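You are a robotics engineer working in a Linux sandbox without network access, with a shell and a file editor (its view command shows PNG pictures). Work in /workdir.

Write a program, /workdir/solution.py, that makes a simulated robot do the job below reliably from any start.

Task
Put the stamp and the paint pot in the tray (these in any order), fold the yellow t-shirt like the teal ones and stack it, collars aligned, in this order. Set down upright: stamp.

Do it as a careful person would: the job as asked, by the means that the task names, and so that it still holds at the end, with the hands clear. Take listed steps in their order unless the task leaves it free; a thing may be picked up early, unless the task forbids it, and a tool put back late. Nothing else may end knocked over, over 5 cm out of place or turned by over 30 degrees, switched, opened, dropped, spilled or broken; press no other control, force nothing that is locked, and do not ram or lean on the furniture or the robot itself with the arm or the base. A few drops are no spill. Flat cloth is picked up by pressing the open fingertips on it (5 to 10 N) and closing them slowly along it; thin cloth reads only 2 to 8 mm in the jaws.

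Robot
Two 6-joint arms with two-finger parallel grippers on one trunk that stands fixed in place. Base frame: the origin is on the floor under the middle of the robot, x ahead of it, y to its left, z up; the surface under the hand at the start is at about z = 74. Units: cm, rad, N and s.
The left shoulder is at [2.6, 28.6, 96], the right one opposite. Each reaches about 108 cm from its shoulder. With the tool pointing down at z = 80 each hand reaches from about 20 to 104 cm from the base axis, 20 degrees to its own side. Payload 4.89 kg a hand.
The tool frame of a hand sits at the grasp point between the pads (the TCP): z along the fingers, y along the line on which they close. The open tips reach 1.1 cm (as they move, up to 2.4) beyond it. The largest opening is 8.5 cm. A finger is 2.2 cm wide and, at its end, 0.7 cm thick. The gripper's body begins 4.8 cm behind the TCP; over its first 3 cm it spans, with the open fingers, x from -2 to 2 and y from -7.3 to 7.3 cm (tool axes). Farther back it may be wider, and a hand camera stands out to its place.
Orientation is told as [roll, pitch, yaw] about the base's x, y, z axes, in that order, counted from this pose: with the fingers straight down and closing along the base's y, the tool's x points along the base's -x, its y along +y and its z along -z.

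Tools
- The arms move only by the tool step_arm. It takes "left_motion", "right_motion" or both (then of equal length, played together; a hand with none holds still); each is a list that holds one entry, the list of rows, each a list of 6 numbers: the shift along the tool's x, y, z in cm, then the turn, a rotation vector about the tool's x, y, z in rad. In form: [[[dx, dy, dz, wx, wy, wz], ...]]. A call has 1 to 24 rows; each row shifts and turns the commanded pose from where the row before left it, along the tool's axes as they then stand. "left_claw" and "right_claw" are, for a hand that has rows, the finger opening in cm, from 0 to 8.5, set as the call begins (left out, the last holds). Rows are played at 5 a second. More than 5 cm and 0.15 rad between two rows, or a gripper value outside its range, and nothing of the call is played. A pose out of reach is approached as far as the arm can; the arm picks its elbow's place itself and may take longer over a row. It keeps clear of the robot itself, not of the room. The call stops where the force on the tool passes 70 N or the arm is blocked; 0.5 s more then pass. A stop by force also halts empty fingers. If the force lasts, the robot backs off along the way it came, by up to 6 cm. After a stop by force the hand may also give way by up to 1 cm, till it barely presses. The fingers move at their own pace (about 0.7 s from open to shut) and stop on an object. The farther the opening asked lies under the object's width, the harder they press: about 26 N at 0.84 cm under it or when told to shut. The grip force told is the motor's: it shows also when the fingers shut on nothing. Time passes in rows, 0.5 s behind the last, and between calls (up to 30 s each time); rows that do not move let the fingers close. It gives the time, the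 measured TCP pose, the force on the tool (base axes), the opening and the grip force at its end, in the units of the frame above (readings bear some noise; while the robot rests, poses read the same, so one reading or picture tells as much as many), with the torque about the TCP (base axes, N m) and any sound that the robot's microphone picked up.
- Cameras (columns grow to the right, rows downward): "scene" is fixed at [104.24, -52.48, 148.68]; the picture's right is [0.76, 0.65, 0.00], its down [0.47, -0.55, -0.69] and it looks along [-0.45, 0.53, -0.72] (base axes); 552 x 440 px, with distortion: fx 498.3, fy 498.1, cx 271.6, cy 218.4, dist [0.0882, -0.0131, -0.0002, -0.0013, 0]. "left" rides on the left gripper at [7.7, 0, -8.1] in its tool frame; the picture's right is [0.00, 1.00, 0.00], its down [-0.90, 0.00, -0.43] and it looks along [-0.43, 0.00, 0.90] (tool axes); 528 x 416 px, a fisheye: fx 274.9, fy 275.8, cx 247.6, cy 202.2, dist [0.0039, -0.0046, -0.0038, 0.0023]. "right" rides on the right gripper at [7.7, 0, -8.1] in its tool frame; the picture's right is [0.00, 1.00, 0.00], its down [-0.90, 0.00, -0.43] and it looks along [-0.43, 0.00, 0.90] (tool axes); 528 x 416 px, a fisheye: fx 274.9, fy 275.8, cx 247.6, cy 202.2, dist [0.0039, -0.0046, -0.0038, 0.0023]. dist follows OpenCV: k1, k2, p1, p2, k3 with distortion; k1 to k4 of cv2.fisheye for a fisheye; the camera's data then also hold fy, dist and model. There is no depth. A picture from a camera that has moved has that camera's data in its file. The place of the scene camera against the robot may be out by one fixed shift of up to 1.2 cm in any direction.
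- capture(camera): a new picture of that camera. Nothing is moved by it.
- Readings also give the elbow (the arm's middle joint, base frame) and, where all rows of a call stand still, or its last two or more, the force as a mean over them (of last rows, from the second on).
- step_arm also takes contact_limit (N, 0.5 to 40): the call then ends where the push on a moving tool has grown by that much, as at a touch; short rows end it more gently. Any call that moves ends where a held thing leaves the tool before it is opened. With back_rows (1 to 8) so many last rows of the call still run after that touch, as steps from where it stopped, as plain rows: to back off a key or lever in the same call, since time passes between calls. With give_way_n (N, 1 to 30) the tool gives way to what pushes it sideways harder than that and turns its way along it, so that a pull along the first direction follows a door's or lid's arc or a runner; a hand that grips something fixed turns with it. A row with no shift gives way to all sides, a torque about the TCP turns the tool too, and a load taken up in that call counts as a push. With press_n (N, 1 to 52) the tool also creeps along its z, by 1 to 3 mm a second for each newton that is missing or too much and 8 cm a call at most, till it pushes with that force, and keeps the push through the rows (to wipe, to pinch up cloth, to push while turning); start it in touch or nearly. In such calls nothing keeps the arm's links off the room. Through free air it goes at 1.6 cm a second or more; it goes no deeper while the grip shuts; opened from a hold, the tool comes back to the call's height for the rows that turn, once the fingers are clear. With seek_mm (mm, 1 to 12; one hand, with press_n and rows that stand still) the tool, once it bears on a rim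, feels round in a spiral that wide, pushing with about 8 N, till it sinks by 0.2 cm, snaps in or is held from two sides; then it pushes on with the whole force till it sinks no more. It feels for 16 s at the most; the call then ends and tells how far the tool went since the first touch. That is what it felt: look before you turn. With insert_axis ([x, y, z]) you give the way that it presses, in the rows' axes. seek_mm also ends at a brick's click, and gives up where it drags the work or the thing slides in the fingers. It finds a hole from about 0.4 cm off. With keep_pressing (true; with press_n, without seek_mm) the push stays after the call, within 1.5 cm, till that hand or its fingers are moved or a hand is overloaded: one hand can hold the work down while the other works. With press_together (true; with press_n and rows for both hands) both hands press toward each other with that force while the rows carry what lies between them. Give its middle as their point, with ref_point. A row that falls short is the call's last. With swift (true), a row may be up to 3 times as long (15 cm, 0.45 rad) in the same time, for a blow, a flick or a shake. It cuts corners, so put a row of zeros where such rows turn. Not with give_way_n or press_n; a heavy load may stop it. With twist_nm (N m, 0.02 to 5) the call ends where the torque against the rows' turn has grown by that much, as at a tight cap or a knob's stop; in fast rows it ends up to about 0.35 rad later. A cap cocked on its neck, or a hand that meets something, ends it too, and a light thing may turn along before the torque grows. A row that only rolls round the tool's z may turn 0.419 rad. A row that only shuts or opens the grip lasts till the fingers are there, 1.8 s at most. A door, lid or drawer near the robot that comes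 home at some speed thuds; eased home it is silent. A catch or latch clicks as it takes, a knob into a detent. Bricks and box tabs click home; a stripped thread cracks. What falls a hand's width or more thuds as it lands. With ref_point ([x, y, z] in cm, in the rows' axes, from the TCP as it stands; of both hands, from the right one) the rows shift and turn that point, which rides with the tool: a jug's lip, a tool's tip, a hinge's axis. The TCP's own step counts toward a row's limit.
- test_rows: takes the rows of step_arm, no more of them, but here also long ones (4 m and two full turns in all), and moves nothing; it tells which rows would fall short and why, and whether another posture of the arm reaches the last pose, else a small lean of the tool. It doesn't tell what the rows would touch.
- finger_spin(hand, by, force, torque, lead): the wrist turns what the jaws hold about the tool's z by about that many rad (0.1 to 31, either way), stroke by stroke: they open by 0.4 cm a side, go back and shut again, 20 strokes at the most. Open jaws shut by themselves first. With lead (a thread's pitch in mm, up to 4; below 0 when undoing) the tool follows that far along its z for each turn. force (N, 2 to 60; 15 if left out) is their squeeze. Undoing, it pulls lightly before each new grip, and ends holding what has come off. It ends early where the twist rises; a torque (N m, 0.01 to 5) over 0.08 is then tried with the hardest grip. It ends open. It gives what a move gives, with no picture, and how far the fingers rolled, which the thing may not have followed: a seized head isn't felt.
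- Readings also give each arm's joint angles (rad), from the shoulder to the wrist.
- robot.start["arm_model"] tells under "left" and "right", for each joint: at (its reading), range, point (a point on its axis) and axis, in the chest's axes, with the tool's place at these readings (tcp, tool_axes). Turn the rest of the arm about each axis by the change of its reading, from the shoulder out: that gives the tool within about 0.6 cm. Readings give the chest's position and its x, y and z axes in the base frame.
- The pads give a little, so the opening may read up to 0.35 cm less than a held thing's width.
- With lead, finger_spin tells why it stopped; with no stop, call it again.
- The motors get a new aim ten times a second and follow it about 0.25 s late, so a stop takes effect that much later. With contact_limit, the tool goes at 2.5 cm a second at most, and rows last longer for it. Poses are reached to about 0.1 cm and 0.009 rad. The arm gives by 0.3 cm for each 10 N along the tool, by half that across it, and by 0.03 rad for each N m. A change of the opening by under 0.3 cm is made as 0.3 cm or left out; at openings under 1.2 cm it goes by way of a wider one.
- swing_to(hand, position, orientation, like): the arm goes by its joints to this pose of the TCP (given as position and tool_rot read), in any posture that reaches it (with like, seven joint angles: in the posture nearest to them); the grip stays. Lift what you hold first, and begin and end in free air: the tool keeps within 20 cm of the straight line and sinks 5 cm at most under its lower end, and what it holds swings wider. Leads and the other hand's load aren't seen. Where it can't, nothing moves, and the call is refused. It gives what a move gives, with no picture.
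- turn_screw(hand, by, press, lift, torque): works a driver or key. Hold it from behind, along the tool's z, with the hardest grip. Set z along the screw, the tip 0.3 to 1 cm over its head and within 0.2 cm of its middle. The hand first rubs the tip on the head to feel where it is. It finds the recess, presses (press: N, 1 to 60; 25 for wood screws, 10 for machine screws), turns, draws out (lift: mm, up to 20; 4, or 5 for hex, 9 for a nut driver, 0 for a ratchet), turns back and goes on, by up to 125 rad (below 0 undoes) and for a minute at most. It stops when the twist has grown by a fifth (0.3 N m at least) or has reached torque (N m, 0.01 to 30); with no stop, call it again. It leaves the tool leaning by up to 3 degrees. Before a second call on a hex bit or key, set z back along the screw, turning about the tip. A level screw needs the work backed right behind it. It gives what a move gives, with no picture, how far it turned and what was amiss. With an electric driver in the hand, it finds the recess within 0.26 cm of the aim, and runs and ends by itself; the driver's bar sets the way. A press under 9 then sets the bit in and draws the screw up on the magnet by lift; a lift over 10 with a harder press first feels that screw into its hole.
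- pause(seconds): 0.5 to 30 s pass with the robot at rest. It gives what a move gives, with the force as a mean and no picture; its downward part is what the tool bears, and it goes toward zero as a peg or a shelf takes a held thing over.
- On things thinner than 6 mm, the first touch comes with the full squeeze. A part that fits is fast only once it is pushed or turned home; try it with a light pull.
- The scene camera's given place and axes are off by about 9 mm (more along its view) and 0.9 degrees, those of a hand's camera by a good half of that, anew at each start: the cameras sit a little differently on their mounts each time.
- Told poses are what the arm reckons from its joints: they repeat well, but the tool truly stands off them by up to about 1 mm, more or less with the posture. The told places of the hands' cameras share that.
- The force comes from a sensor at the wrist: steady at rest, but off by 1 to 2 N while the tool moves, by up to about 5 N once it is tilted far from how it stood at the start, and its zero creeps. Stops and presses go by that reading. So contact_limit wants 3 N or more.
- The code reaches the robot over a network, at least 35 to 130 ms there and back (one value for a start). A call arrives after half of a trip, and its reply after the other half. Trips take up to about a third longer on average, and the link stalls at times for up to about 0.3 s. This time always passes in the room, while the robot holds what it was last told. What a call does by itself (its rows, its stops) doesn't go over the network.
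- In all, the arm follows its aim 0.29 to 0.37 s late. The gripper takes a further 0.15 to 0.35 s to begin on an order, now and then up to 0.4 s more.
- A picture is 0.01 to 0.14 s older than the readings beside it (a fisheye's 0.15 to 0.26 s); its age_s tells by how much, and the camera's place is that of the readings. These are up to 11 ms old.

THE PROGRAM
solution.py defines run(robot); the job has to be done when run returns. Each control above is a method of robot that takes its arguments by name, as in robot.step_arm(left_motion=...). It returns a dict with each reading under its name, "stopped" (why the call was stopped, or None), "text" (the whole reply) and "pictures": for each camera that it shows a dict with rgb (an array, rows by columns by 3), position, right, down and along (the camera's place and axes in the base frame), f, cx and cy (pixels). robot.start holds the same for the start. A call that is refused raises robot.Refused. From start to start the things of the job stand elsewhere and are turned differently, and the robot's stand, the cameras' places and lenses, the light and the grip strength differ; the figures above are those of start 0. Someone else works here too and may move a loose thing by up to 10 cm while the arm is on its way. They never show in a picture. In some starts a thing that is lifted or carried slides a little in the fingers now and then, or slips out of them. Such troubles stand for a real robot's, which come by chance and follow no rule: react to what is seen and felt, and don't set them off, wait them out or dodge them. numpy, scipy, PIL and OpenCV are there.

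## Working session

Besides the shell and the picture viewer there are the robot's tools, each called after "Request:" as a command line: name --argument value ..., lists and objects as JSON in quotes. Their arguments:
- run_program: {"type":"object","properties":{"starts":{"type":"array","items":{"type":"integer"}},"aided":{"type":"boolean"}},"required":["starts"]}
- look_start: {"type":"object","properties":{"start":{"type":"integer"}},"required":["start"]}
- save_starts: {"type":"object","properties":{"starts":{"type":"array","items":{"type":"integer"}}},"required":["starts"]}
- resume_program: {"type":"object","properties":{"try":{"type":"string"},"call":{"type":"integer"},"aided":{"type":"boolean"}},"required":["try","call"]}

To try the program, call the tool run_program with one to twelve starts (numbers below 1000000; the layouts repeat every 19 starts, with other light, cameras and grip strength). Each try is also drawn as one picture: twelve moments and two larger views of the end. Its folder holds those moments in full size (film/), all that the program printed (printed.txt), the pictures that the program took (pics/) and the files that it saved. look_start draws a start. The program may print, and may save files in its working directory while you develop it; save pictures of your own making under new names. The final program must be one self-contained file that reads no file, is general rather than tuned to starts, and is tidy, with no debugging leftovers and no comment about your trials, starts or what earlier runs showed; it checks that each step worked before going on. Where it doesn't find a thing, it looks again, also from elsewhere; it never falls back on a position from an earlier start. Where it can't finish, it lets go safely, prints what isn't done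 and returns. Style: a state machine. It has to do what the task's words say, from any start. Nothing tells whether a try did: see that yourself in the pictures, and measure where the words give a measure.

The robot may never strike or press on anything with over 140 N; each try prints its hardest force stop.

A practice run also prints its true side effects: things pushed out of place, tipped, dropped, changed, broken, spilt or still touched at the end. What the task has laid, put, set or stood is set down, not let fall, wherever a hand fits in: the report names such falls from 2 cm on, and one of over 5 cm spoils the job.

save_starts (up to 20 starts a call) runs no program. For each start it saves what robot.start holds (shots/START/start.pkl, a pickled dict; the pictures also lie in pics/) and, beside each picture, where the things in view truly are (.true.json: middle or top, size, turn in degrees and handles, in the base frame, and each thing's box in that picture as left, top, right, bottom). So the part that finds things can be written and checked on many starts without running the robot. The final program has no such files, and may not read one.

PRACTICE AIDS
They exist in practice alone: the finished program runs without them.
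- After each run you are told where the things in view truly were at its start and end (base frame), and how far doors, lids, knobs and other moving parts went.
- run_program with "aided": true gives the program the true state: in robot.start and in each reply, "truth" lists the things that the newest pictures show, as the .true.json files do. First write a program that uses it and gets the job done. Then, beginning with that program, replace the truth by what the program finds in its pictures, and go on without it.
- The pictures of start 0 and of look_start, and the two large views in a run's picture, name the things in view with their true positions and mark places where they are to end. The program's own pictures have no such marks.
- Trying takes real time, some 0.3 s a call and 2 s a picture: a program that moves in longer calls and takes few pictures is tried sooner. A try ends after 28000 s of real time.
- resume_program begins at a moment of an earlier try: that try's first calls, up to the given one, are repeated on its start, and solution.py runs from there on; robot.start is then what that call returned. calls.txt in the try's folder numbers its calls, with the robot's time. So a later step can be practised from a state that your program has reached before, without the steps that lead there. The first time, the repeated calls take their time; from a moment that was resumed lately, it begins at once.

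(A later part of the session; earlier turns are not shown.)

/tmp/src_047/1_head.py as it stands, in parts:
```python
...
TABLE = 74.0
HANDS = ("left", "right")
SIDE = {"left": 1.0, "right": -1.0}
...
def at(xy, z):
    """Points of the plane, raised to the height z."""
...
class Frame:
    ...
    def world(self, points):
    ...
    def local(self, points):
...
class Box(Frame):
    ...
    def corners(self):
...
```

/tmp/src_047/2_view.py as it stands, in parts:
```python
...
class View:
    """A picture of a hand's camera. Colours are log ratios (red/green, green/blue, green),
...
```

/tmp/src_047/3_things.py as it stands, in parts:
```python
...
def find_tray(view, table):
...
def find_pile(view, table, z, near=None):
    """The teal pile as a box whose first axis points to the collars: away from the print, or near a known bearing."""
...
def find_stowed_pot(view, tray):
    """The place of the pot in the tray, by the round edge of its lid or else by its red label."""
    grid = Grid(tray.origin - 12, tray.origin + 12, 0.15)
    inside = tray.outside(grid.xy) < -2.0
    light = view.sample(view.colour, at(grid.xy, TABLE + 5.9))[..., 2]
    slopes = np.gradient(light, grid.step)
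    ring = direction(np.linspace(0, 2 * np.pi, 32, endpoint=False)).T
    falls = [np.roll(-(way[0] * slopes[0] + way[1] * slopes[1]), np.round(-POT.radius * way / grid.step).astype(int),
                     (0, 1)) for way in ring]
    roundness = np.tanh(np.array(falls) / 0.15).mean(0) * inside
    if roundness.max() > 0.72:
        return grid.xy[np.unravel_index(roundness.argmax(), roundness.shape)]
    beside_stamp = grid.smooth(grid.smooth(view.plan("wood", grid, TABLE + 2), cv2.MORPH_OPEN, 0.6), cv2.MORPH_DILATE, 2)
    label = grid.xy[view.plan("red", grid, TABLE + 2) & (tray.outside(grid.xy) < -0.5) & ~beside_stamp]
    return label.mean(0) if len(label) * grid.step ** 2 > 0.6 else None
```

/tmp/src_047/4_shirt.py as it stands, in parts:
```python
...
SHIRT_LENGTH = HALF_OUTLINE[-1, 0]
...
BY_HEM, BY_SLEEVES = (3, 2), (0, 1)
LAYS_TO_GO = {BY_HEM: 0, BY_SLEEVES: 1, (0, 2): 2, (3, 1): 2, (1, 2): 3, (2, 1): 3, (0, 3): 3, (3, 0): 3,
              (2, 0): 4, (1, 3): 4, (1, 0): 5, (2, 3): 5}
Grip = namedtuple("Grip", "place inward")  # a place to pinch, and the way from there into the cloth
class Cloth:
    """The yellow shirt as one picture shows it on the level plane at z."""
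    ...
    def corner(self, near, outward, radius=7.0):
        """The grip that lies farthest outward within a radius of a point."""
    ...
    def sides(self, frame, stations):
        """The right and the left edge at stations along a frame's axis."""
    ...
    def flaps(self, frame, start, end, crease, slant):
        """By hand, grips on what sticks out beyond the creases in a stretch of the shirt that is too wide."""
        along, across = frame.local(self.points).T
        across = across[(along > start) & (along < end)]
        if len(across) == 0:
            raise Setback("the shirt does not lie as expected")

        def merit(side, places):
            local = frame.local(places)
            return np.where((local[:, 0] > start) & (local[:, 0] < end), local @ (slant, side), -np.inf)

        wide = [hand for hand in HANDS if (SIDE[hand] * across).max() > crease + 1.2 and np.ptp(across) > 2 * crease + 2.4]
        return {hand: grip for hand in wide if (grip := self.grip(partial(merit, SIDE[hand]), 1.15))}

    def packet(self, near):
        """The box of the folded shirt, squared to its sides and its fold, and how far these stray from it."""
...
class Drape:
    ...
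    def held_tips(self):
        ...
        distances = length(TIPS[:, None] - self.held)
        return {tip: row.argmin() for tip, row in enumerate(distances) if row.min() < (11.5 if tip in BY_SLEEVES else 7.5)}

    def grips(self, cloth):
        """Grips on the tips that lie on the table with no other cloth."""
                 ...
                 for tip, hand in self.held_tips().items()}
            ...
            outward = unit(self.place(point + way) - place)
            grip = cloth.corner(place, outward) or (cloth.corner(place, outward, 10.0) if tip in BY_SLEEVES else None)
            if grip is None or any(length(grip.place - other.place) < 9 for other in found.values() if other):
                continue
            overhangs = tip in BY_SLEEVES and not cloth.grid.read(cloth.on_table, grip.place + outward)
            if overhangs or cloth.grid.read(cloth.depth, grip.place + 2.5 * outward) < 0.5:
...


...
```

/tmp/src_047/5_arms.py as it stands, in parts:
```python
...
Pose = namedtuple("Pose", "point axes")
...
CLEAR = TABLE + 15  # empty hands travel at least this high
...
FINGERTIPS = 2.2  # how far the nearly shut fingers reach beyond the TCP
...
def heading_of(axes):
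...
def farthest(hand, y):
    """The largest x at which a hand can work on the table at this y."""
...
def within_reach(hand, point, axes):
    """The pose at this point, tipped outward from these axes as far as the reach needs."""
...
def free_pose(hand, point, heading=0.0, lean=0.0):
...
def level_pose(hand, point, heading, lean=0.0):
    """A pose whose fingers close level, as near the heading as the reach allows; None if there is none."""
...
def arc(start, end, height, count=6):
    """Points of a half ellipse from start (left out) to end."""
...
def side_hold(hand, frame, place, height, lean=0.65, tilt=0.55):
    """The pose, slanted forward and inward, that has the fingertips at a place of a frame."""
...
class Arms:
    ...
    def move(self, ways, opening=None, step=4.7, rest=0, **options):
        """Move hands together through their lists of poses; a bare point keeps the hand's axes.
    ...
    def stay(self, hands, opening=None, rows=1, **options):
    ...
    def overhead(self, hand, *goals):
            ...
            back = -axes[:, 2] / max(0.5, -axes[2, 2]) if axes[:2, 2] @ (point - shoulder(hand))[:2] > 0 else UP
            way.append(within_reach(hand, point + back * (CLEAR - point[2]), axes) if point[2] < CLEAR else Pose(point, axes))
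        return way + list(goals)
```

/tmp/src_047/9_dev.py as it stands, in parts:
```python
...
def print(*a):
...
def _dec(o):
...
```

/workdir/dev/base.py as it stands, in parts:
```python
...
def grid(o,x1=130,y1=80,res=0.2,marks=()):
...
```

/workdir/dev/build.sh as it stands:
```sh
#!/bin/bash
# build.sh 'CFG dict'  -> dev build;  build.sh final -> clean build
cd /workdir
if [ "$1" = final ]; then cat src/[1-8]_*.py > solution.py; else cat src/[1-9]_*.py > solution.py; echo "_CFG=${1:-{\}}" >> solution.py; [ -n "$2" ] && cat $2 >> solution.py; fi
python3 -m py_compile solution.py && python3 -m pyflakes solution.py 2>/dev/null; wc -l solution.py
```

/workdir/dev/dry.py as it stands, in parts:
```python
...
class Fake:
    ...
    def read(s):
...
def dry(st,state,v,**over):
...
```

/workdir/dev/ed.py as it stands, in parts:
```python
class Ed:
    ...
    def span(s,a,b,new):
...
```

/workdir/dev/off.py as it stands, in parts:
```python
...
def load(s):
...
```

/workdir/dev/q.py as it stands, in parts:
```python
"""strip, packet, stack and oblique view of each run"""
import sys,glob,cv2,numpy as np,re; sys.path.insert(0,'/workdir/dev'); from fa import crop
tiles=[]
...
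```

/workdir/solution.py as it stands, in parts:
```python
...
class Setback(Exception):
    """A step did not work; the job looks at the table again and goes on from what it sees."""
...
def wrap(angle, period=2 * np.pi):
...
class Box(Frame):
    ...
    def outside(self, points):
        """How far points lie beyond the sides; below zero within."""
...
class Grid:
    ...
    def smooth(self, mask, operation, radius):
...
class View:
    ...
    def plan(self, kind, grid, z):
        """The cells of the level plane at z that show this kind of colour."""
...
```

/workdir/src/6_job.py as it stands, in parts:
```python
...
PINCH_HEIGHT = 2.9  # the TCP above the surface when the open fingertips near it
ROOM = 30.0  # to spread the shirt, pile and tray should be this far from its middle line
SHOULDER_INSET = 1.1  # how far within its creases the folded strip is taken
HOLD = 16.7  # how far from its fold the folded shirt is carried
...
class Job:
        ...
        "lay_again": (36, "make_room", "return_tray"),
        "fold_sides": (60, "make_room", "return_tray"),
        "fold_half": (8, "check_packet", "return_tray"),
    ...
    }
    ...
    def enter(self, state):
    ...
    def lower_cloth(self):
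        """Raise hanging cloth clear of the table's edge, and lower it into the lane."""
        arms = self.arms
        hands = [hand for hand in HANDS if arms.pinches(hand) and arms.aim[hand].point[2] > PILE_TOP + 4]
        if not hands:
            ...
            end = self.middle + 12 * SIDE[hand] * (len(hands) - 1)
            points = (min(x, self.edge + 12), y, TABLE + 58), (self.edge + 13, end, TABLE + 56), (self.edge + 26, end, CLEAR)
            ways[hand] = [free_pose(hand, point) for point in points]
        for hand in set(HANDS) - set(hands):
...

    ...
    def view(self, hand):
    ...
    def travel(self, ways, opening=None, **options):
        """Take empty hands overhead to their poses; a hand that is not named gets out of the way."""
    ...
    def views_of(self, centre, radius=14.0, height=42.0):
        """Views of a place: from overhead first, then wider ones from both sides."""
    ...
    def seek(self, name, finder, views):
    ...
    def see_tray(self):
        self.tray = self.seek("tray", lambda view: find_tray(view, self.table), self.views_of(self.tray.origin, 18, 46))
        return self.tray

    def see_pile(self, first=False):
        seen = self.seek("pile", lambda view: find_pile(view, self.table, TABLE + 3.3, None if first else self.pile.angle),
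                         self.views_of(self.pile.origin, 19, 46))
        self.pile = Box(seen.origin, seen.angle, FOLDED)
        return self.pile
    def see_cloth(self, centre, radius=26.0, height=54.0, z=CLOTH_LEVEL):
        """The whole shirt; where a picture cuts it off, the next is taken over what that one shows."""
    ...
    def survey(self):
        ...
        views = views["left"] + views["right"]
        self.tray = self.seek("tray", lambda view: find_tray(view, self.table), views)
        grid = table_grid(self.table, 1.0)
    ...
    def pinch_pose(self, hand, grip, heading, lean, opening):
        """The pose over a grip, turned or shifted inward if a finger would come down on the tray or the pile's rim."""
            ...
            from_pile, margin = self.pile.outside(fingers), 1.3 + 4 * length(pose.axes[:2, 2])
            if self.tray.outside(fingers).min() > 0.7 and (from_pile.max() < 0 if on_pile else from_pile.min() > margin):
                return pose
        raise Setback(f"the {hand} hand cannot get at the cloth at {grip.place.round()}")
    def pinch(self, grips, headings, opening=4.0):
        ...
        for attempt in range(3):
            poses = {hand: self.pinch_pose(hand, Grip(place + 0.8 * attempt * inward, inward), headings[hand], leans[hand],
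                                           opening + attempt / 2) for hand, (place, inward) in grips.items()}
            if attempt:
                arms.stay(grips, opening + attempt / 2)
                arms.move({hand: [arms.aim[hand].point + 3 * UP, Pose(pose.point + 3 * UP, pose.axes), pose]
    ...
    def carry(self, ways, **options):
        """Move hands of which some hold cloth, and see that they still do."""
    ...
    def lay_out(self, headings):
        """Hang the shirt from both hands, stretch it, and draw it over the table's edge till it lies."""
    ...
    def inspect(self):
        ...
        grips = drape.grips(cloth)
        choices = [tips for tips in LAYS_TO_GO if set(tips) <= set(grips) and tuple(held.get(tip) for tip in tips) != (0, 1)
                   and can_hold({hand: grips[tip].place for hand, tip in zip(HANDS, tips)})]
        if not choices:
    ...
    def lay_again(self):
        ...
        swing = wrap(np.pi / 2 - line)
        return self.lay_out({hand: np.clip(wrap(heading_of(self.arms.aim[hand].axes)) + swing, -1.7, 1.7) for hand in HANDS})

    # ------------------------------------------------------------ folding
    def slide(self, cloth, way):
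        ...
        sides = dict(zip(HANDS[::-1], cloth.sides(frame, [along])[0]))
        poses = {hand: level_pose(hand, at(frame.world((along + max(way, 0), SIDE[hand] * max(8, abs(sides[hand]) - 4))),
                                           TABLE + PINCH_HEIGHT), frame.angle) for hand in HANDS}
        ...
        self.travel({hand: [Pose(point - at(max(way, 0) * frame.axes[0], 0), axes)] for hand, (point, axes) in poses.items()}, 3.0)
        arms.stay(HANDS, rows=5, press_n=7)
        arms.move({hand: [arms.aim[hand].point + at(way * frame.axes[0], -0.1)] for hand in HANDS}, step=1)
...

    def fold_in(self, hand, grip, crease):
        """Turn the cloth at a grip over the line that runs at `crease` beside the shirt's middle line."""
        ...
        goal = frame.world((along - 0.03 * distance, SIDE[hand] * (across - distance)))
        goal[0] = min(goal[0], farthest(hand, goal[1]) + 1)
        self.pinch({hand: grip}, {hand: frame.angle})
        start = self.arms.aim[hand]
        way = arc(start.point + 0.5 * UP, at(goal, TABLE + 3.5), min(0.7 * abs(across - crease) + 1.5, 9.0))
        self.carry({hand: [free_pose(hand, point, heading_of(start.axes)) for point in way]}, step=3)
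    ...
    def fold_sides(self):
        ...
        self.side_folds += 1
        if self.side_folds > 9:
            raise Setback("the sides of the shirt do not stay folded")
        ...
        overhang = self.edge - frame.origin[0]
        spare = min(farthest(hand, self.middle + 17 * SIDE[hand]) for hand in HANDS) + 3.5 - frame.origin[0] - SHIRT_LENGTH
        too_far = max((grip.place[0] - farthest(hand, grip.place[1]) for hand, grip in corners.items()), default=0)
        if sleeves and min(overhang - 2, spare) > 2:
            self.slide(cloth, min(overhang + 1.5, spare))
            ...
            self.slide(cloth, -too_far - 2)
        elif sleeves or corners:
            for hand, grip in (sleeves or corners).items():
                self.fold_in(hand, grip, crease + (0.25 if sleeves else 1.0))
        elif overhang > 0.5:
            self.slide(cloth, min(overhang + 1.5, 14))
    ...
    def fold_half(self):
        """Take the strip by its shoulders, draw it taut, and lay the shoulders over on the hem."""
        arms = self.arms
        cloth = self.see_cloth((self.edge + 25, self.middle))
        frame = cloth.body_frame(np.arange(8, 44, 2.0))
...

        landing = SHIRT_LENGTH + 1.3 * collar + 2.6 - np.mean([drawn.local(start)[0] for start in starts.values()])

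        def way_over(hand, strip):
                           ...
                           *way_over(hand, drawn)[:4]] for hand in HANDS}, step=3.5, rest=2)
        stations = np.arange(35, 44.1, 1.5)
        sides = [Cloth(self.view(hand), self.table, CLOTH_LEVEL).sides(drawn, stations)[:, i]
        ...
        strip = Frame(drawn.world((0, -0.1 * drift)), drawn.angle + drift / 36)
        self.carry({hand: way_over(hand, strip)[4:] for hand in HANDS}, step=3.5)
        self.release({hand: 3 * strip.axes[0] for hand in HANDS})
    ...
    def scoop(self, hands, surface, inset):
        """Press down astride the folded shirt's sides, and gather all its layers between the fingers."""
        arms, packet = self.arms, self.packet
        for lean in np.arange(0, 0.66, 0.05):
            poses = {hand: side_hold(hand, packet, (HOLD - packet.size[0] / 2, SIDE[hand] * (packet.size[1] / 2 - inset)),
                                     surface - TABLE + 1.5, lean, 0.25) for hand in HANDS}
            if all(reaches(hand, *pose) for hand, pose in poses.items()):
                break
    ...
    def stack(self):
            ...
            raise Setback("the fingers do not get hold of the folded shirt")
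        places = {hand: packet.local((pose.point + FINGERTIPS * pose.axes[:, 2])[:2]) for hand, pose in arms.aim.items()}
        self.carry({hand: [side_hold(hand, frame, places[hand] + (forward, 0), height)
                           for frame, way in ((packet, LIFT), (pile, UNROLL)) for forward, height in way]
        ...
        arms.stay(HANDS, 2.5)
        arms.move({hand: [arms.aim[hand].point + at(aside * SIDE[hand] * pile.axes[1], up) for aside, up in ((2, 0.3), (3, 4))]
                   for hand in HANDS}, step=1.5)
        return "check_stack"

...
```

View /workdir/viz/a.png

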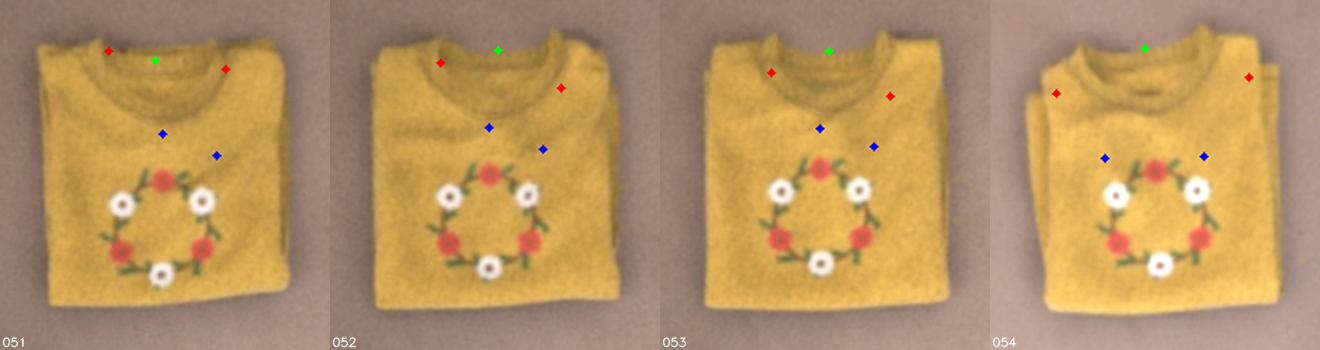

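```bash
cd /workdir && cat > /tmp/e1.py <<'E'
import sys; sys.path.insert(0,'/workdir/dev'); from ed import Ed
e=Ed('6_job.py')
e.rep("SHOULDER_INSET = 1.1","SHOULDER_INSET = 1.3")
e.span('''        """Take the strip by its shoulders, draw it taut''','''        arms = self.arms
        cloth = self.see_cloth((self.edge + 25''','''        """Take the strip by its shoulders, draw it taut, and lay the shoulders over on the hem.
        They go low at first, so that the sleeves cannot swing open."""
''')
e.span("\n        landing = SHIRT_LENGTH","        stations = np.arange(35",'''        landing = SHIRT_LENGTH + 1.3 * collar + 3.0 - np.mean([drawn.local(start)[0] for start in starts.values()])

        def way_over(hand, strip, height):
            end = strip.world((landing, (half + 0.5) * SIDE[hand]))
            return [free_pose(hand, point, headings[hand])
                    for point in arc(at(starts[hand], TABLE + 4.5), at(end, TABLE + 4.3), height, 8)]

        self.carry({hand: [arms.aim[hand].point + at(-2 * frame.axes[0], 2), at(starts[hand], TABLE + 4.5),
                           *way_over(hand, drawn, 6.5)[:4]] for hand in HANDS}, step=3.5, rest=2)
''')
e.rep("way_over(hand, strip)[4:]","way_over(hand, strip, 10.0)[4:]")
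E
python3 /tmp/e1.py; python3 dev/fa.py s start76:99 start82:89 start92:119 start77:89; sed -n '/== fold_sides @99/,/== gather/p' runs/047_start76/log.txt | grep -v "truth\|cloth c" | cut -c1-130 | sed -n 1,75p | grep -v press_n
```

```text
 == fold_sides @99 t=242 real 1365 
  #100 [244 +2.0 r1] l [ 56.1  34.1 106.1] F[0.4 0.7 0.1] g2.47 r [ 73.5  -0.  121.9] F[0.4 0.  0.2] g8.47 
   pinch {'left': array([68.2, 20.4])}
  #102 [248 +4.0 r8] l [68.3 20.6 76.9] F[-0.3  0.1  1.1] g4.01 r [ 56.  -34.  105.9] F[ 0.4 -0.5  0.2] g8.47 
  #105 [254 +3.1 r23] l [68.4 -2.1 77.2] F[-0.2  1.2  3.9] g0.31 
  #106 [256 +2.4 r20] l [68.4 -2.1 77.2] F[0.1 0.6 0. ] g3.05 
  #107 [257 +1.3 r8] l [68.4 -3.1 81.6] F[ 0.3  0.  -0.1] g3.05 
   pinch {'right': array([ 69.1, -22.2])}
  #108 [261 +4.1 r7] l [ 56.1  33.9 105.8] F[ 0.   0.3 -0.4] g3.05 r [ 69.  -22.2  76.9] F[ 0.6 -0.3  1.1] g4.03 
  #111 [267 +3.1 r28] r [67.6 -2.8 77.3] F[-0.2 -3.1  8.2] g0.31 
  #112 [269 +2.2 r22] r [67.6 -2.8 77.5] F[ 0.6 -1.2  1.6] g3.0 
  #113 [271 +1.3 r14] r [67.5 -1.8 81.6] F[ 0.2 -0.5  0.1] g3.05 
 == fold_sides @113 t=271 real 1544 
  #114 [274 +3.1 r3] l [ 56.1  33.9 105.8] F[-0.2  0.2 -0.1] g3.05 r [ 73.5   0.2 121.4] F[ 0.6 -0.2  0. ] g8.52 
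   pinch {'left': array([100.4,  14.4])}
  #116 [278 +4.4 r9] l [100.3  14.2  76.7] F[-2.5  0.6  6.1] g4.03 r [ 56.1 -34.1 106. ] F[ 0.6 -0.8  0.1] g8.52 
  #119 [283 +2.0 r17] l [100.5   8.4  77.2] F[-1.1  1.8  3.6] g0.19 
  #120 [284 +1.5 r16] l [100.4   8.4  77. ] F[-0.1  0.8  0.8] g3.0 
  #121 [286 +1.3 r10] l [98.9  7.7 81.1] F[ 0.   0.8 -0.5] g3.0 
   pinch {'right': array([103.2, -12.8])}
  #122 [290 +4.5 r13] l [ 56.   33.8 105.9] F[-0.1  0.   0.1] g3.0 r [103.5 -13.   77. ] F[0.4 0.3 0.2] g4.03 
  #125 [295 +1.9 r20] r [102.9  -8.8  77.1] F[ 0.7 -0.6  3.2] g0.24 
  #126 [296 +1.3 r10] r [102.9  -8.8  77. ] F[0.6 1.3 2.6] g3.0 
  #127 [298 +1.4 r13] r [100.8  -8.1  80.9] F[ 1.   0.4 -0.5] g3.05 
 == fold_sides @127 t=298 real 1701 
  #128 [301 +3.3 r8] l [ 56.1  33.8 105.9] F[ 0.1  0.5 -0.2] g3.0 r [ 73.8   0.2 121.5] F[ 0.2 -0.1 -0.2] g8.52 
   pinch {'right': array([101.7, -12.6])}
  #130 [305 +4.2 r10] l [ 56.   33.8 105.9] F[ 0.2  0.2 -0.4] g3.0 r [101.6 -12.7  77.1] F[-1.2  0.4  6.3] g4.03 
  #133 [310 +1.9 r19] r [101.4  -9.   77.5] F[ 0.1 -1.2  6.6] g0.43 
  #134 [313 +2.5 r19] r [101.4  -9.   77.5] F[0.3 0.5 0.1] g3.05 
  #135 [314 +1.3 r10] r [99.5 -8.2 81.2] F[ 0.4  0.4 -0.7] g3.05 
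 == fold_sides @135 t=314 real 1794 
  #136 [317 +3.3 r5] l [ 56.1  33.8 105.9] F[0.  0.4 0.1] g3.0 r [ 73.7   0.1 121.5] F[ 0.2 -0.4  0.1] g8.47 
  #138 [321 +3.8 r7] l [95.2  7.5 77. ] F[-3.2  0.3 10.9] g3.07 r [96.  -8.8 77. ] F[-0.9  0.3  4.7] g3.0 
  #140 [326 +2.8 r26] l [101.    7.7  76.8] F[-0.5 -0.1  5.9] g3.07 r [101.9  -8.4  77. ] F[-1.6  0.   7.6] g3.0 
  #141 [327 +1.3 r11] l [99.6  7.9 79. ] F[ 0.2  0.6 -0.5] g4.01 r [100.5  -8.6  79.2] F[ 0.3 -0.1 -0.4] g4.01 
 == fold_sides @141 t=327 real 1858 
  #142 [328 +1.3 r4] r [95.2 -9.2 88.6] F[ 0.8 -0.3 -0.3] g4.01 
  #143 [332 +4.0 r4] l [ 56.   33.9 105.7] F[0.  0.2 0.2] g4.01 r [ 73.6  -0.1 121.6] F[ 0.4 -0.6  0.1] g8.47 
  #145 [335 +3.3 r7] l [74.6  7.3 76.8] F[-1.6  1.   7.6] g3.0 r [75.2 -9.3 77. ] F[ 0.3 -0.7  0.4] g2.95 
  #147 [340 +2.7 r30] l [65.4  6.9 76.8] F[2.4 0.  8.5] g3.0 r [66.1 -9.7 76.7] F[ 2.4 -0.6  7.2] g3.0 
  #148 [341 +1.3 r11] l [65.2  6.9 79.3] F[ 0.2  0.2 -0.5] g4.01 r [65.9 -9.7 79.3] F[ 0.6 -0.8 -0.1] g4.01 
 == fold_sides @148 t=341 real 1932 
  #149 [342 +1.1 r7] r [65.9 -9.7 88.8] F[ 0.  -1.1  0. ] g4.01 
  #150 [346 +4.0 r4] l [ 55.9  34.1 105.6] F[ 0.4 -0.3 -0.3] g4.01 r [ 73.5   0.1 121.5] F[ 0.4 -0.2  0. ] g8.52 
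   pinch {'left': array([100.9,  11. ])}
  #152 [351 +4.6 r9] l [100.8  11.1  76.7] F[-1.5  0.4  4.1] g4.03 r [ 55.9 -34.  106. ] F[0.1 0.  0. ] g8.52 
  #155 [356 +1.9 r13] l [101.    8.4  77.1] F[-0.1  0.   1.6] g0.29 
  #156 [357 +1.5 r9] l [100.9   8.4  77. ] F[-0.2  0.2  0.5] g2.95 
  #157 [358 +1.3 r8] l [99.3  7.8 81.1] F[-0.1  0.2 -0.2] g2.95 
   pinch {'right': array([102.7, -10. ])}
  #158 [363 +4.5 r12] l [ 55.8  33.8 105.6] F[0.2 0.1 0.1] g2.95 r [102.8 -10.   77. ] F[0.3 0.1 0.5] g3.96 
  #161 [368 +1.9 r14] r [102.7  -8.8  76.9] F[0.2 0.3 0.1] g0.19 
  #162 [369 +1.2 r9] r [102.7  -8.8  76.9] F[0.5 0.2 0. ] g3.0 
  #163 [370 +1.5 r8] r [100.5  -8.2  80.9] F[0.6 0.5 0. ] g3.0 
 == fold_sides @163 t=370 real 2069 
  #164 [374 +3.3 r3] l [ 55.9  33.8 105.6] F[ 0.4  0.2 -0.4] g2.95 r [ 73.6   0.1 121.4] F[0.4 0.  0.1] g8.52 
   pinch {'right': array([ 99.4, -10.8])}
  #166 [378 +4.0 r8] l [ 55.8  33.8 105.6] F[ 0.9  0.3 -0.2] g2.95 r [ 99.3 -10.8  77.1] F[-1.1 -0.4  5.4] g4.08 
```

View /workdir/viz/a.png

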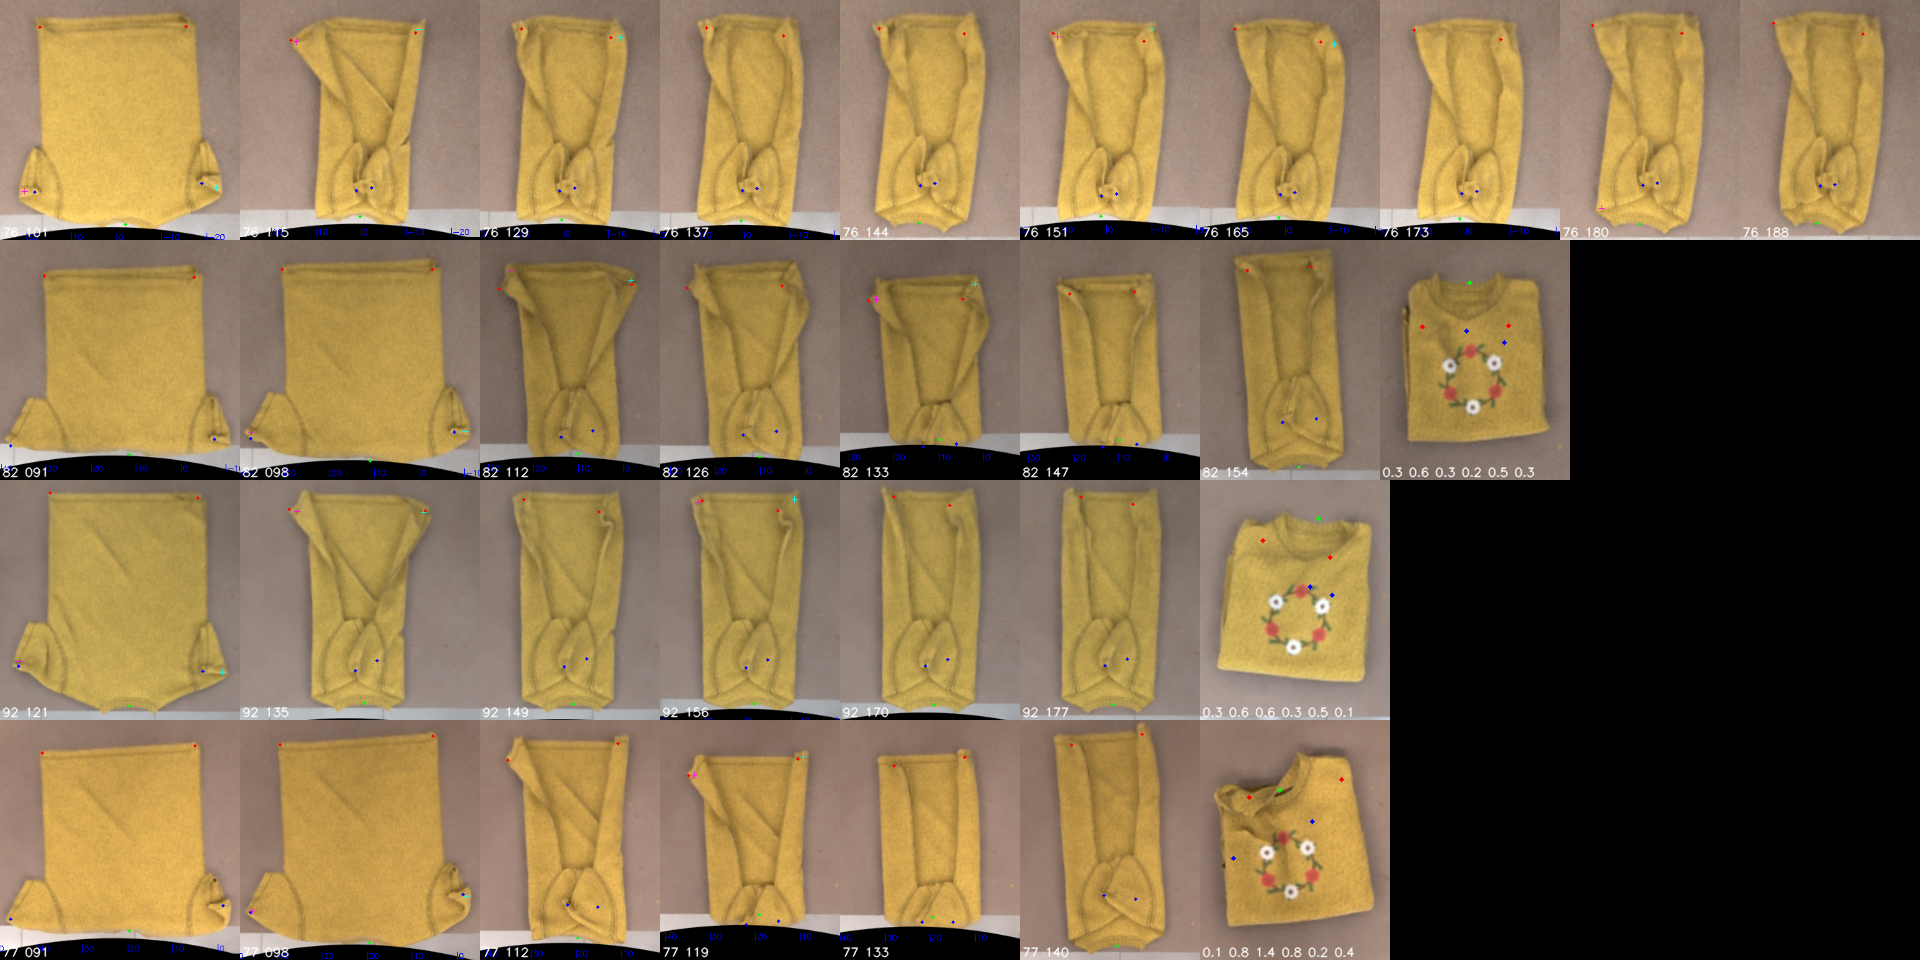

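```bash
cd /workdir && dev/build.sh "{}" >/dev/null && cat > /tmp/hem.py <<'E'
import sys,glob,pickle,re,numpy as np; sys.path.insert(0,'/workdir'); import solution as S
S.Cloth.__init__=S._ci
for run in sys.argv[1:]:
    sts=sorted(glob.glob(run+'/st*.pkl')); vs=sorted(glob.glob(run+'/v*.pkl')); out=[]
    for i,f in enumerate(sts[:-1]):
        if 'fold_sides' not in f: continue
        n=int(f.split('/st')[-1][:3]); nx=S._dec(pickle.load(open(sts[i+1],'rb'))['job'])
        v=[x for x in vs if int(x[-7:-4])>n][0]; p,m,c,_=pickle.load(open(v,'rb'))
        fr=nx['body']
        if fr is None: continue
        cl=S.Cloth(S.View(p,m,c),nx['table'],S.CLOTH_LEVEL); a,b=fr.local(cl.points).T
        if nx['side_folds']==1: out.append('||')
        if np.ptp(b[a<21])>30 or not (a>38).any(): continue
        mid=b[(a>28)&(a<32)]; b=b[a>38]; g=cl.flaps(fr,38,60,10.55,.35)
        out.append(f"{b.max():.1f}{'*'*('left' in g)}/{-b.min():.1f}{'*'*('right' in g)}")
    print(run[-2:],'  '.join(out))
E
python3 /tmp/hem.py runs/045_* runs/047_*
```

```text
58 ||  11.4/11.3  11.7/11.4
60 ||  13.4*/15.2*  11.5/11.4  11.8*/12.9*  11.7/13.0*  11.7/10.4  11.8/10.5
61 ||  14.9*/15.1*  14.6*/14.7*  9.5/12.8  10.0/12.4  ||  10.2/15.3*  10.5/14.9*  9.3/12.0  9.9/11.4  ||  16.1*/13.5*  16.1*/13.5*  9.6/11.9  10.2/12.2
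64 ||  15.3*/11.1  11.9/10.4
65 ||  16.4*/16.9*  10.4/12.7
66 ||  16.7*/15.7*  10.3/13.1  10.7/12.9*  10.9/12.5  10.9/12.3
67 ||  10.3/12.9  10.6/12.8  ||  14.8*/17.0*  11.8*/12.6*  12.6*/12.0*  11.8/11.6  12.3*/11.8*  12.2*/12.2*  10.4/12.2  10.7/12.2  ||  16.2*/17.4*  9.2/13.8  9.4/13.8  ||  16.2*/13.8*  16.0*/13.8*
68 ||  16.1*/14.3*  10.9/13.5*  9.9/12.3  10.1/13.3
69 ||  16.7*/11.7  11.3/10.5
70 ||  16.4*/12.4*  16.4*/12.2*  11.5/10.9  11.8/11.0
72 ||  10.0/11.3  10.5/11.4
75 ||  9.9/15.2*  10.1/14.9*  9.4/11.9  9.1/11.8
76 ||  15.7*/13.9*  11.3/13.8*  10.2/12.0  11.4/12.7*  12.4*/12.2*  11.3/12.6*  11.5/11.8  11.6/12.3*  11.8*/12.1*
77 ||  13.7*/13.3*  13.4*/13.2*  9.9/11.7  10.6/12.0
78 ||  10.3/11.4
80 ||  10.5/16.2*  9.5/12.2  10.1/12.2
81 ||  15.6*/13.4*  11.3/11.9
82 ||  14.2*/16.0*  13.0*/13.5*  12.6*/13.7*  10.9/10.8  11.1/10.9
86 ||  15.1*/10.7  13.5*/10.7  11.0/10.1  12.1/10.1
87 ||  16.3*/10.4  12.3/9.8  12.2/10.0
88 ||  15.4*/16.6*  12.1*/12.1*  12.4*/11.7  12.4/10.9  12.5*/11.3  11.8/10.7
90 ||  9.7/13.9*
92 ||  14.6*/16.3*  11.8*/12.7*  12.4*/12.3*  10.2/11.3  10.0/11.9
93 ||  10.9/16.2*  9.4/12.3  9.5/12.7
```

```bash
cd /workdir && cat > /tmp/e2.py <<'E'
import sys; sys.path.insert(0,'/workdir/dev'); from ed import Ed
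e=Ed('6_job.py')
e.span("    def fold_in(","        goal[0] = min",'''    def fold_in(self, hand, grip, landing):
        """Turn the cloth at a grip inward, and lay it down at the distance `landing` from the shirt's middle line."""
        frame = self.body
        along, across = frame.local(grip.place) * (1, SIDE[hand])
        distance = across - landing
        goal = frame.world((along - 0.03 * distance, SIDE[hand] * landing))
''')
e.rep("min(0.7 * abs(across - crease) + 1.5, 9.0)","min(0.35 * distance + 1.5, 9.0)")
e.span("        elif sleeves or corners:","        elif overhang > 0.5",'''        elif sleeves:
            for hand, grip in sleeves.items():
                self.fold_in(hand, grip, min(2 * crease + 0.5 - out(grip), crease - 2.75))
        elif corners:
            hand = max(corners, key=lambda hand: out(corners[hand]))
            self.fold_in(hand, corners[hand], HEM_LANDING)
''')
e.rep('''        if sleeves and min(overhang - 2, spare) > 2:''','''
        def out(grip):
            return abs(frame.local(grip.place)[1])

        if sleeves and min(overhang - 2, spare) > 2:''')
e.rep("self.side_folds > 9","self.side_folds > 11")
e.rep('"fold_sides": (60,','"fold_sides": (72,')
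e.rep("SHOULDER_INSET = 1.3","HEM_LANDING = 6.3  # how far from the middle line a corner of the hem is laid down\nSHOULDER_INSET = 1.3")
E
python3 /tmp/e2.py; grep -n 'print("   ' src/*.py | cut -c1-80; awk 'length>120{print FILENAME": "FNR": "length}' src/[1-8]*.py | tr '\n' ' '; sed -n 60,90p src/3_things.py
```

```text
src/4_shirt.py:78:        print("   flat", widths.min().round(1), widths.max().r
src/6_job.py:668:        print("   drift", np.round(sides, 1).tolist(), cloth.si
src/6_job.py:687:        print("   packet", packet.origin, packet.size, round(np
src/6_job.py:700:        print("   pile", pile.origin, np.degrees(pile.angle).ro
src/6_job.py:753:        print("   misses", misses.round(1).tolist())
src/6_job.py:784:            print("   pile", pile.origin, np.degrees(pile.angle
src/3_things.py: 135: 121 src/4_shirt.py: 78: 125 src/4_shirt.py: 92: 123 src/4_shirt.py: 152: 123 src/5_arms.py: 189: 126 src/6_job.py: 96: 125 src/6_job.py: 161: 123 src/6_job.py: 419: 121 src/6_job.py: 432: 123 src/6_job.py: 557: 124 src/6_job.py: 570: 125 src/6_job.py: 580: 121 src/6_job.py: 584: 131 src/6_job.py: 613: 123 src/6_job.py: 687: 150 src/6_job.py: 700: 122 src/6_job.py: 711: 122 src/6_job.py: 737: 121 src/6_job.py: 742: 127 src/6_job.py: 784: 126     else:
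        axes = turn(lying * UP) @ turn([0, np.pi / 2, 0])
        foot = at(place, TABLE + item.radius) - item.grip_height * axes[:, 2]
    return [foot + np.concatenate([at(radius * direction(angles).T, height) for height, radius in part]) @ axes.T
            for part in item.parts]


def fit_item(view, item, blob, hidden):
    """The pose, standing or lying, whose silhouette matches a blob of the picture best."""
    middle = np.argwhere(blob).mean(0)[::-1]
    half = int(1.3 * np.sqrt(blob.sum())) + 4
    zoom = 60.0 / half
    crop = np.array([[zoom, 0, 60 - zoom * middle[0]], [0, zoom, 60 - zoom * middle[1]]])
    blob, hidden = (cv2.warpAffine(m.astype(np.float32), crop, (120, 120)) for m in (blob, hidden))

    def mismatch(pose):
        shape = np.zeros((120, 120), np.uint8)
        for points in item_rings(item, pose[:2], pose[2] / 3 if len(pose) > 2 else None):
            hull = cv2.convexHull(np.round(16 * (view.pixels(points) * zoom + crop[:, 2])).astype(np.int32))
            cv2.fillConvexPoly(shape, hull, 1, shift=4)
        return 1 - (shape * blob).sum() / np.maximum(shape * (1 - hidden), blob).sum()

    def refine(pose):
        simplex = np.vstack([pose, pose + 0.8 * np.eye(len(pose))])
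        return minimize(mismatch, pose, method="Nelder-Mead", options=dict(initial_simplex=simplex, xatol=0.05))

    centre = view.ground(middle, TABLE + 2.6)
    stands = refine(centre)
    starts = [np.r_[centre + 1.5 * direction(angle), 3 * angle] for angle in np.arange(0, 6.2, np.pi / 6)]
    lies = refine(min(starts, key=mismatch))
    if lies.fun > stands.fun - 0.04:
```

```bash
cd /workdir && sed -i '/^ *print("   /s/$/  #DEV/' src/4_shirt.py src/6_job.py && sed -i 's|cat src/\[1-8\]_\*.py > solution.py|cat src/[1-8]_*.py \| grep -v "#DEV$" > solution.py|' dev/build.sh && cat > /tmp/e3.py <<'E'
import sys; sys.path.insert(0,'/workdir/dev'); from ed import Ed
e=Ed('3_things.py')
e.rep('''    beside_stamp = grid.smooth(grid.smooth(view.plan("wood", grid, TABLE + 2), cv2.MORPH_OPEN, 0.6), cv2.MORPH_DILATE, 2)
''','''    stamp = grid.smooth(view.plan("wood", grid, TABLE + 2), cv2.MORPH_OPEN, 0.6)
    beside_stamp = grid.smooth(stamp, cv2.MORPH_DILATE, 2)
''')
e=Ed('4_shirt.py')
e.rep('''        wide = [hand for hand in HANDS if (SIDE[hand] * across).max() > crease + 1.2 and np.ptp(across) > 2 * crease + 2.4]
''','''        wide = [hand for hand in HANDS
                if (SIDE[hand] * across).max() > crease + 1.2 and np.ptp(across) > 2 * crease + 2.4]
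''')
e.rep('''            overhangs = tip in BY_SLEEVES''','''            overhangs = tip in BY_SLEEVES''')
e.rep('''            grip = cloth.corner(place, outward) or (cloth.corner(place, outward, 10.0) if tip in BY_SLEEVES else None)
''','''            grip = cloth.corner(place, outward)
            if grip is None and tip in BY_SLEEVES:
                grip = cloth.corner(place, outward, 10.0)
''')
e.rep('''        return {tip: row.argmin() for tip, row in enumerate(distances) if row.min() < (11.5 if tip in BY_SLEEVES else 7.5)}
''','''        return {tip: row.argmin() for tip, row in enumerate(distances)
                if row.min() < (11.5 if tip in BY_SLEEVES else 7.5)}
''')
e=Ed('5_arms.py')
e.rep('''            way.append(within_reach(hand, point + back * (CLEAR - point[2]), axes) if point[2] < CLEAR else Pose(point, axes))
''','''            rise = CLEAR - point[2]
            way.append(within_reach(hand, point + rise * back, axes) if rise > 0 else Pose(point, axes))
''')
e=Ed('6_job.py')
e.rep('''            points = (min(x, self.edge + 12), y, TABLE + 58), (self.edge + 13, end, TABLE + 56), (self.edge + 26, end, CLEAR)
''','''            points = ((min(x, self.edge + 12), y, TABLE + 58), (self.edge + 13, end, TABLE + 56),
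                      (self.edge + 26, end, CLEAR))
''')
e.rep('''        self.tray = self.seek("tray", lambda view: find_tray(view, self.table), self.views_of(self.tray.origin, 18, 46))
''','''        self.tray = self.seek("tray", partial(find_tray, table=self.table), self.views_of(self.tray.origin, 18, 46))
''')
e.rep('''self.seek("tray", lambda view: find_tray(view, self.table), views)''','''self.seek("tray", partial(find_tray, table=self.table), views)''')
e.rep('''        seen = self.seek("pile", lambda view: find_pile(view, self.table, TABLE + 3.3, None if first else self.pile.angle),
                         self.views_of(self.pile.origin, 19, 46))
''','''        finder = partial(find_pile, table=self.table, z=TABLE + 3.3, near=None if first else self.pile.angle)
        seen = self.seek("pile", finder, self.views_of(self.pile.origin, 19, 46))
''')
e.rep('''            if self.tray.outside(fingers).min() > 0.7 and (from_pile.max() < 0 if on_pile else from_pile.min() > margin):
''','''            off_rim = from_pile.max() < 0 if on_pile else from_pile.min() > margin
            if off_rim and self.tray.outside(fingers).min() > 0.7:
''')
e.rep('''            poses = {hand: self.pinch_pose(hand, Grip(place + 0.8 * attempt * inward, inward), headings[hand], leans[hand],
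                                           opening + attempt / 2) for hand, (place, inward) in grips.items()}
''','''            poses = {hand: self.pinch_pose(hand, Grip(place + 0.8 * attempt * inward, inward), headings[hand],
                                           leans[hand], opening + attempt / 2)
                     for hand, (place, inward) in grips.items()}
''')
e.rep('''        choices = [tips for tips in LAYS_TO_GO if set(tips) <= set(grips) and tuple(held.get(tip) for tip in tips) != (0, 1)
''','''        choices = [tips for tips in LAYS_TO_GO if set(tips) <= set(grips) and tuple(map(held.get, tips)) != (0, 1)
''')
e.rep('''        return self.lay_out({hand: np.clip(wrap(heading_of(self.arms.aim[hand].axes)) + swing, -1.7, 1.7) for hand in HANDS})
''','''        return self.lay_out({hand: np.clip(wrap(heading_of(pose.axes)) + swing, -1.7, 1.7)
                             for hand, pose in self.arms.aim.items()})
''')
e.span("        poses = {hand: level_pose(hand, at(frame.world((along + max","        arms.stay(HANDS, rows=5",'''        ahead, ways = max(way, 0) * frame.axes[0], {}
        for hand in HANDS:
            place = frame.world((along, SIDE[hand] * max(8, abs(sides[hand]) - 4)))
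            farther_end = level_pose(hand, at(place + ahead, TABLE + PINCH_HEIGHT), frame.angle)
            if farther_end is None:
                raise Setback("the shirt is out of reach")
            ways[hand] = [Pose(at(place, TABLE + PINCH_HEIGHT), farther_end.axes)]
        self.travel(ways, 3.0)
''')
e.rep('''        spare = min(farthest(hand, self.middle + 17 * SIDE[hand]) for hand in HANDS) + 3.5 - frame.origin[0] - SHIRT_LENGTH
''','''        reach = min(farthest(hand, self.middle + 17 * SIDE[hand]) for hand in HANDS)
        spare = reach + 3.5 - frame.origin[0] - SHIRT_LENGTH
''')
e.rep('''            poses = {hand: side_hold(hand, packet, (HOLD - packet.size[0] / 2, SIDE[hand] * (packet.size[1] / 2 - inset)),
                                     surface - TABLE + 1.5, lean, 0.25) for hand in HANDS}
''','''            poses = {hand: side_hold(hand, packet, place * (1, SIDE[hand]), surface - TABLE + 1.5, lean, 0.25)
                     for hand in HANDS}
''')
e.rep('''        arms, packet = self.arms, self.packet
        for lean in''','''        arms, packet = self.arms, self.packet
        place = np.array([HOLD - packet.size[0] / 2, packet.size[1] / 2 - inset])
        for lean in''')
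e.rep('''        places = {hand: packet.local((pose.point + FINGERTIPS * pose.axes[:, 2])[:2]) for hand, pose in arms.aim.items()}
''','''        places = {hand: packet.local((point + FINGERTIPS * axes[:, 2])[:2]) for hand, (point, axes) in arms.aim.items()}
''')
e.rep('''        arms.move({hand: [arms.aim[hand].point + at(aside * SIDE[hand] * pile.axes[1], up) for aside, up in ((2, 0.3), (3, 4))]
                   for hand in HANDS}, step=1.5)
''','''        arms.move({hand: [arms.aim[hand].point + at(aside * SIDE[hand] * pile.axes[1], up)
                          for aside, up in ((2, 0.3), (3, 4))] for hand in HANDS}, step=1.5)
''')
E
python3 /tmp/e3.py; dev/build.sh final; awk 'length>120{print FNR": "length": "$0}' solution.py; grep -n "print(" solution.py; cat /tmp/d1.py | head -30; cat dev/dry.py | head -50
```

```text
1608 solution.py
868:                print(f"Giving up '{state}' after {limit} attempts.")
874:                print(f"{state}: {trouble}")
882:        print("Not done: " + "; ".join(undone) if undone else "Done.")
894:                print(f"letting go: {trouble}")
import sys; sys.argv=['x']; exec(open('/workdir/dev/dry.py').read().split("if __name__")[0])
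R='/workdir/runs/045_start72/'
dry(R+'st089_fold_sides.pkl','fold_sides',R+'v091.pkl')
dry(R+'st117_fold_half.pkl','fold_half',R+'v119.pkl')
dry(R+'st138_stack.pkl','stack',R+'v140.pkl')
"""dry.py state.pkl state view.pkl : run one state on a mock robot with one saved view"""
import sys,glob,pickle
exec(''.join(open(f).read() for f in sorted(glob.glob('/workdir/src/[1-6]_*.py'))))
np.set_printoptions(suppress=True,linewidth=200,precision=1)
dev=open('/workdir/src/9_dev.py').read(); exec(dev[dev.index('def _dec'):dev.index('_D={}')])
class Fake:
    class Refused(Exception): pass
    def __init__(s,aim):
        s.p=dict(aim); s.g=dict(left=8.5,right=8.5); s.start=s.read()
    def read(s):
        o=dict(stopped=None)
        for h in HANDS: o[h+'_position']=s.p[h].point; o[h+'_tool_rot']=Rotation.from_matrix(s.p[h].axes@FINGERS_DOWN.T).as_euler('xyz'); o[h+'_finger_gap']=s.g[h]
        return o
    def step_arm(s,**k):
        for h in HANDS:
            if h+'_motion' in k:
                for r in k[h+'_motion'][0]:
                    s.p[h]=Pose(s.p[h].point+s.p[h].axes@r[:3],s.p[h].axes@turn(r[3:]))
                    if not reaches(h,*s.p[h]): print('    unreachable row',h,s.p[h].point)
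                s.g[h]=max(k[h+'_claw'],0.4)
        if 'v' in sys.argv: print('  ',*[f"{h[0]} {s.p[h].point} g{s.g[h]}" for h in HANDS if h+'_motion' in k])
        return s.read()
def dry(st,state,v,**over):
    d=pickle.load(open(st,'rb')); job=Job(Fake(_dec(d['aim']))); job.__dict__.update(_dec(d['job'])); job.__dict__.update(over)
    p,m,c,_=pickle.load(open(v,'rb')); job.view=lambda h:View(p,m,c)
    if job.body is None: job.body=Cloth(job.view(0),job.table,CLOTH_LEVEL).body_frame(WAIST)
    try: print(state,'->',job.enter(state))
    except Setback as e: print(state,'setback',e)
    return job
if __name__=='__main__':
    R='/workdir/runs/020_start11/'; S=sorted(glob.glob(R+'st*fold_sides.pkl'))[0]
    for st,v in (('fold_sides',136),('fold_sides',150),('fold_sides',164),('fold_half',164),('check_packet',183),('gather',134)): dry(S,st,R+f'v{v}.pkl')
    for st,v in ((67,69),(112,114),(132,134)):
        j=dry(R+f'st{st:03d}_inspect.pkl','inspect',R+f'v{v:03d}.pkl')
        if j.grips: print(j.tips, j.enter('lay_again'), j.laid_from)
```

```bash
cd /workdir && cat > /tmp/d1.py <<'E'
import sys; sys.argv=['x','v']; exec(open('/workdir/dev/dry.py').read().split("if __name__")[0])
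R='/workdir/runs/047_start82/'
for a,b in ((89,91),(96,98),(110,112),(124,126)): dry(R+f'st{a:03d}_fold_sides.pkl','fold_sides',R+f'v{b:03d}.pkl')
sys.argv=['x']
R='/workdir/runs/045_start72/'
dry(R+'st117_fold_half.pkl','fold_half',R+'v119.pkl')
dry(R+'st138_stack.pkl','stack',R+'v140.pkl')
j=dry(R+'st067_inspect.pkl','inspect',R+'v069.pkl'); print(j.tips,j.enter('lay_again'))
E
ls runs/047_start82/st*fold_sides* | tr '\n' ' '; python3 /tmp/d1.py 2>&1 | cut -c1-150 | tail -60; dev/build.sh "{'real':5200}"; cp -r src /tmp/src_055
```

```text
runs/047_start82/st089_fold_sides.pkl runs/047_start82/st095_fold_sides.pkl runs/047_start82/st110_fold_sides.pkl runs/047_start82/st124_fold_sides.pkl runs/047_start82/st130_fold_sides.pkl runs/047_start82/st145_fold_sides.pkl runs/047_start82/st151_fold_sides.pkl    l [ 73.6  13.1 121.9] g8.5 r [ 56.  -20.9 106. ] g8.5
   l [92.8 26.  76.9] g3.0 r [93.6 -0.7 76.9] g3.0
   l [92.8 26.  76.9] g3.0 r [93.6 -0.7 76.9] g3.0
   l [95.2 26.  76.8] g3.0 r [96.  -0.6 76.8] g3.0
   l [95.2 26.  79.8] g4.0 r [94.9 -0.6 79.6] g4.0
fold_sides -> fold_sides
Traceback (most recent call last):
  File "/tmp/d1.py", line 3, in <module>
    for a,b in ((89,91),(96,98),(110,112),(124,126)): dry(R+f'st{a:03d}_fold_sides.pkl','fold_sides',R+f'v{b:03d}.pkl')
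                                                      ~~~^^^^^^^^^^^^^^^^^^^^^^^^^^^^^^^^^^^^^^^^^^^^^^^^^^^^^^^^^^^^^^
  File "<string>", line 24, in dry
FileNotFoundError: [Errno 2] No such file or directory: '/workdir/runs/047_start82/st096_fold_sides.pkl'
1708 solution.py
```

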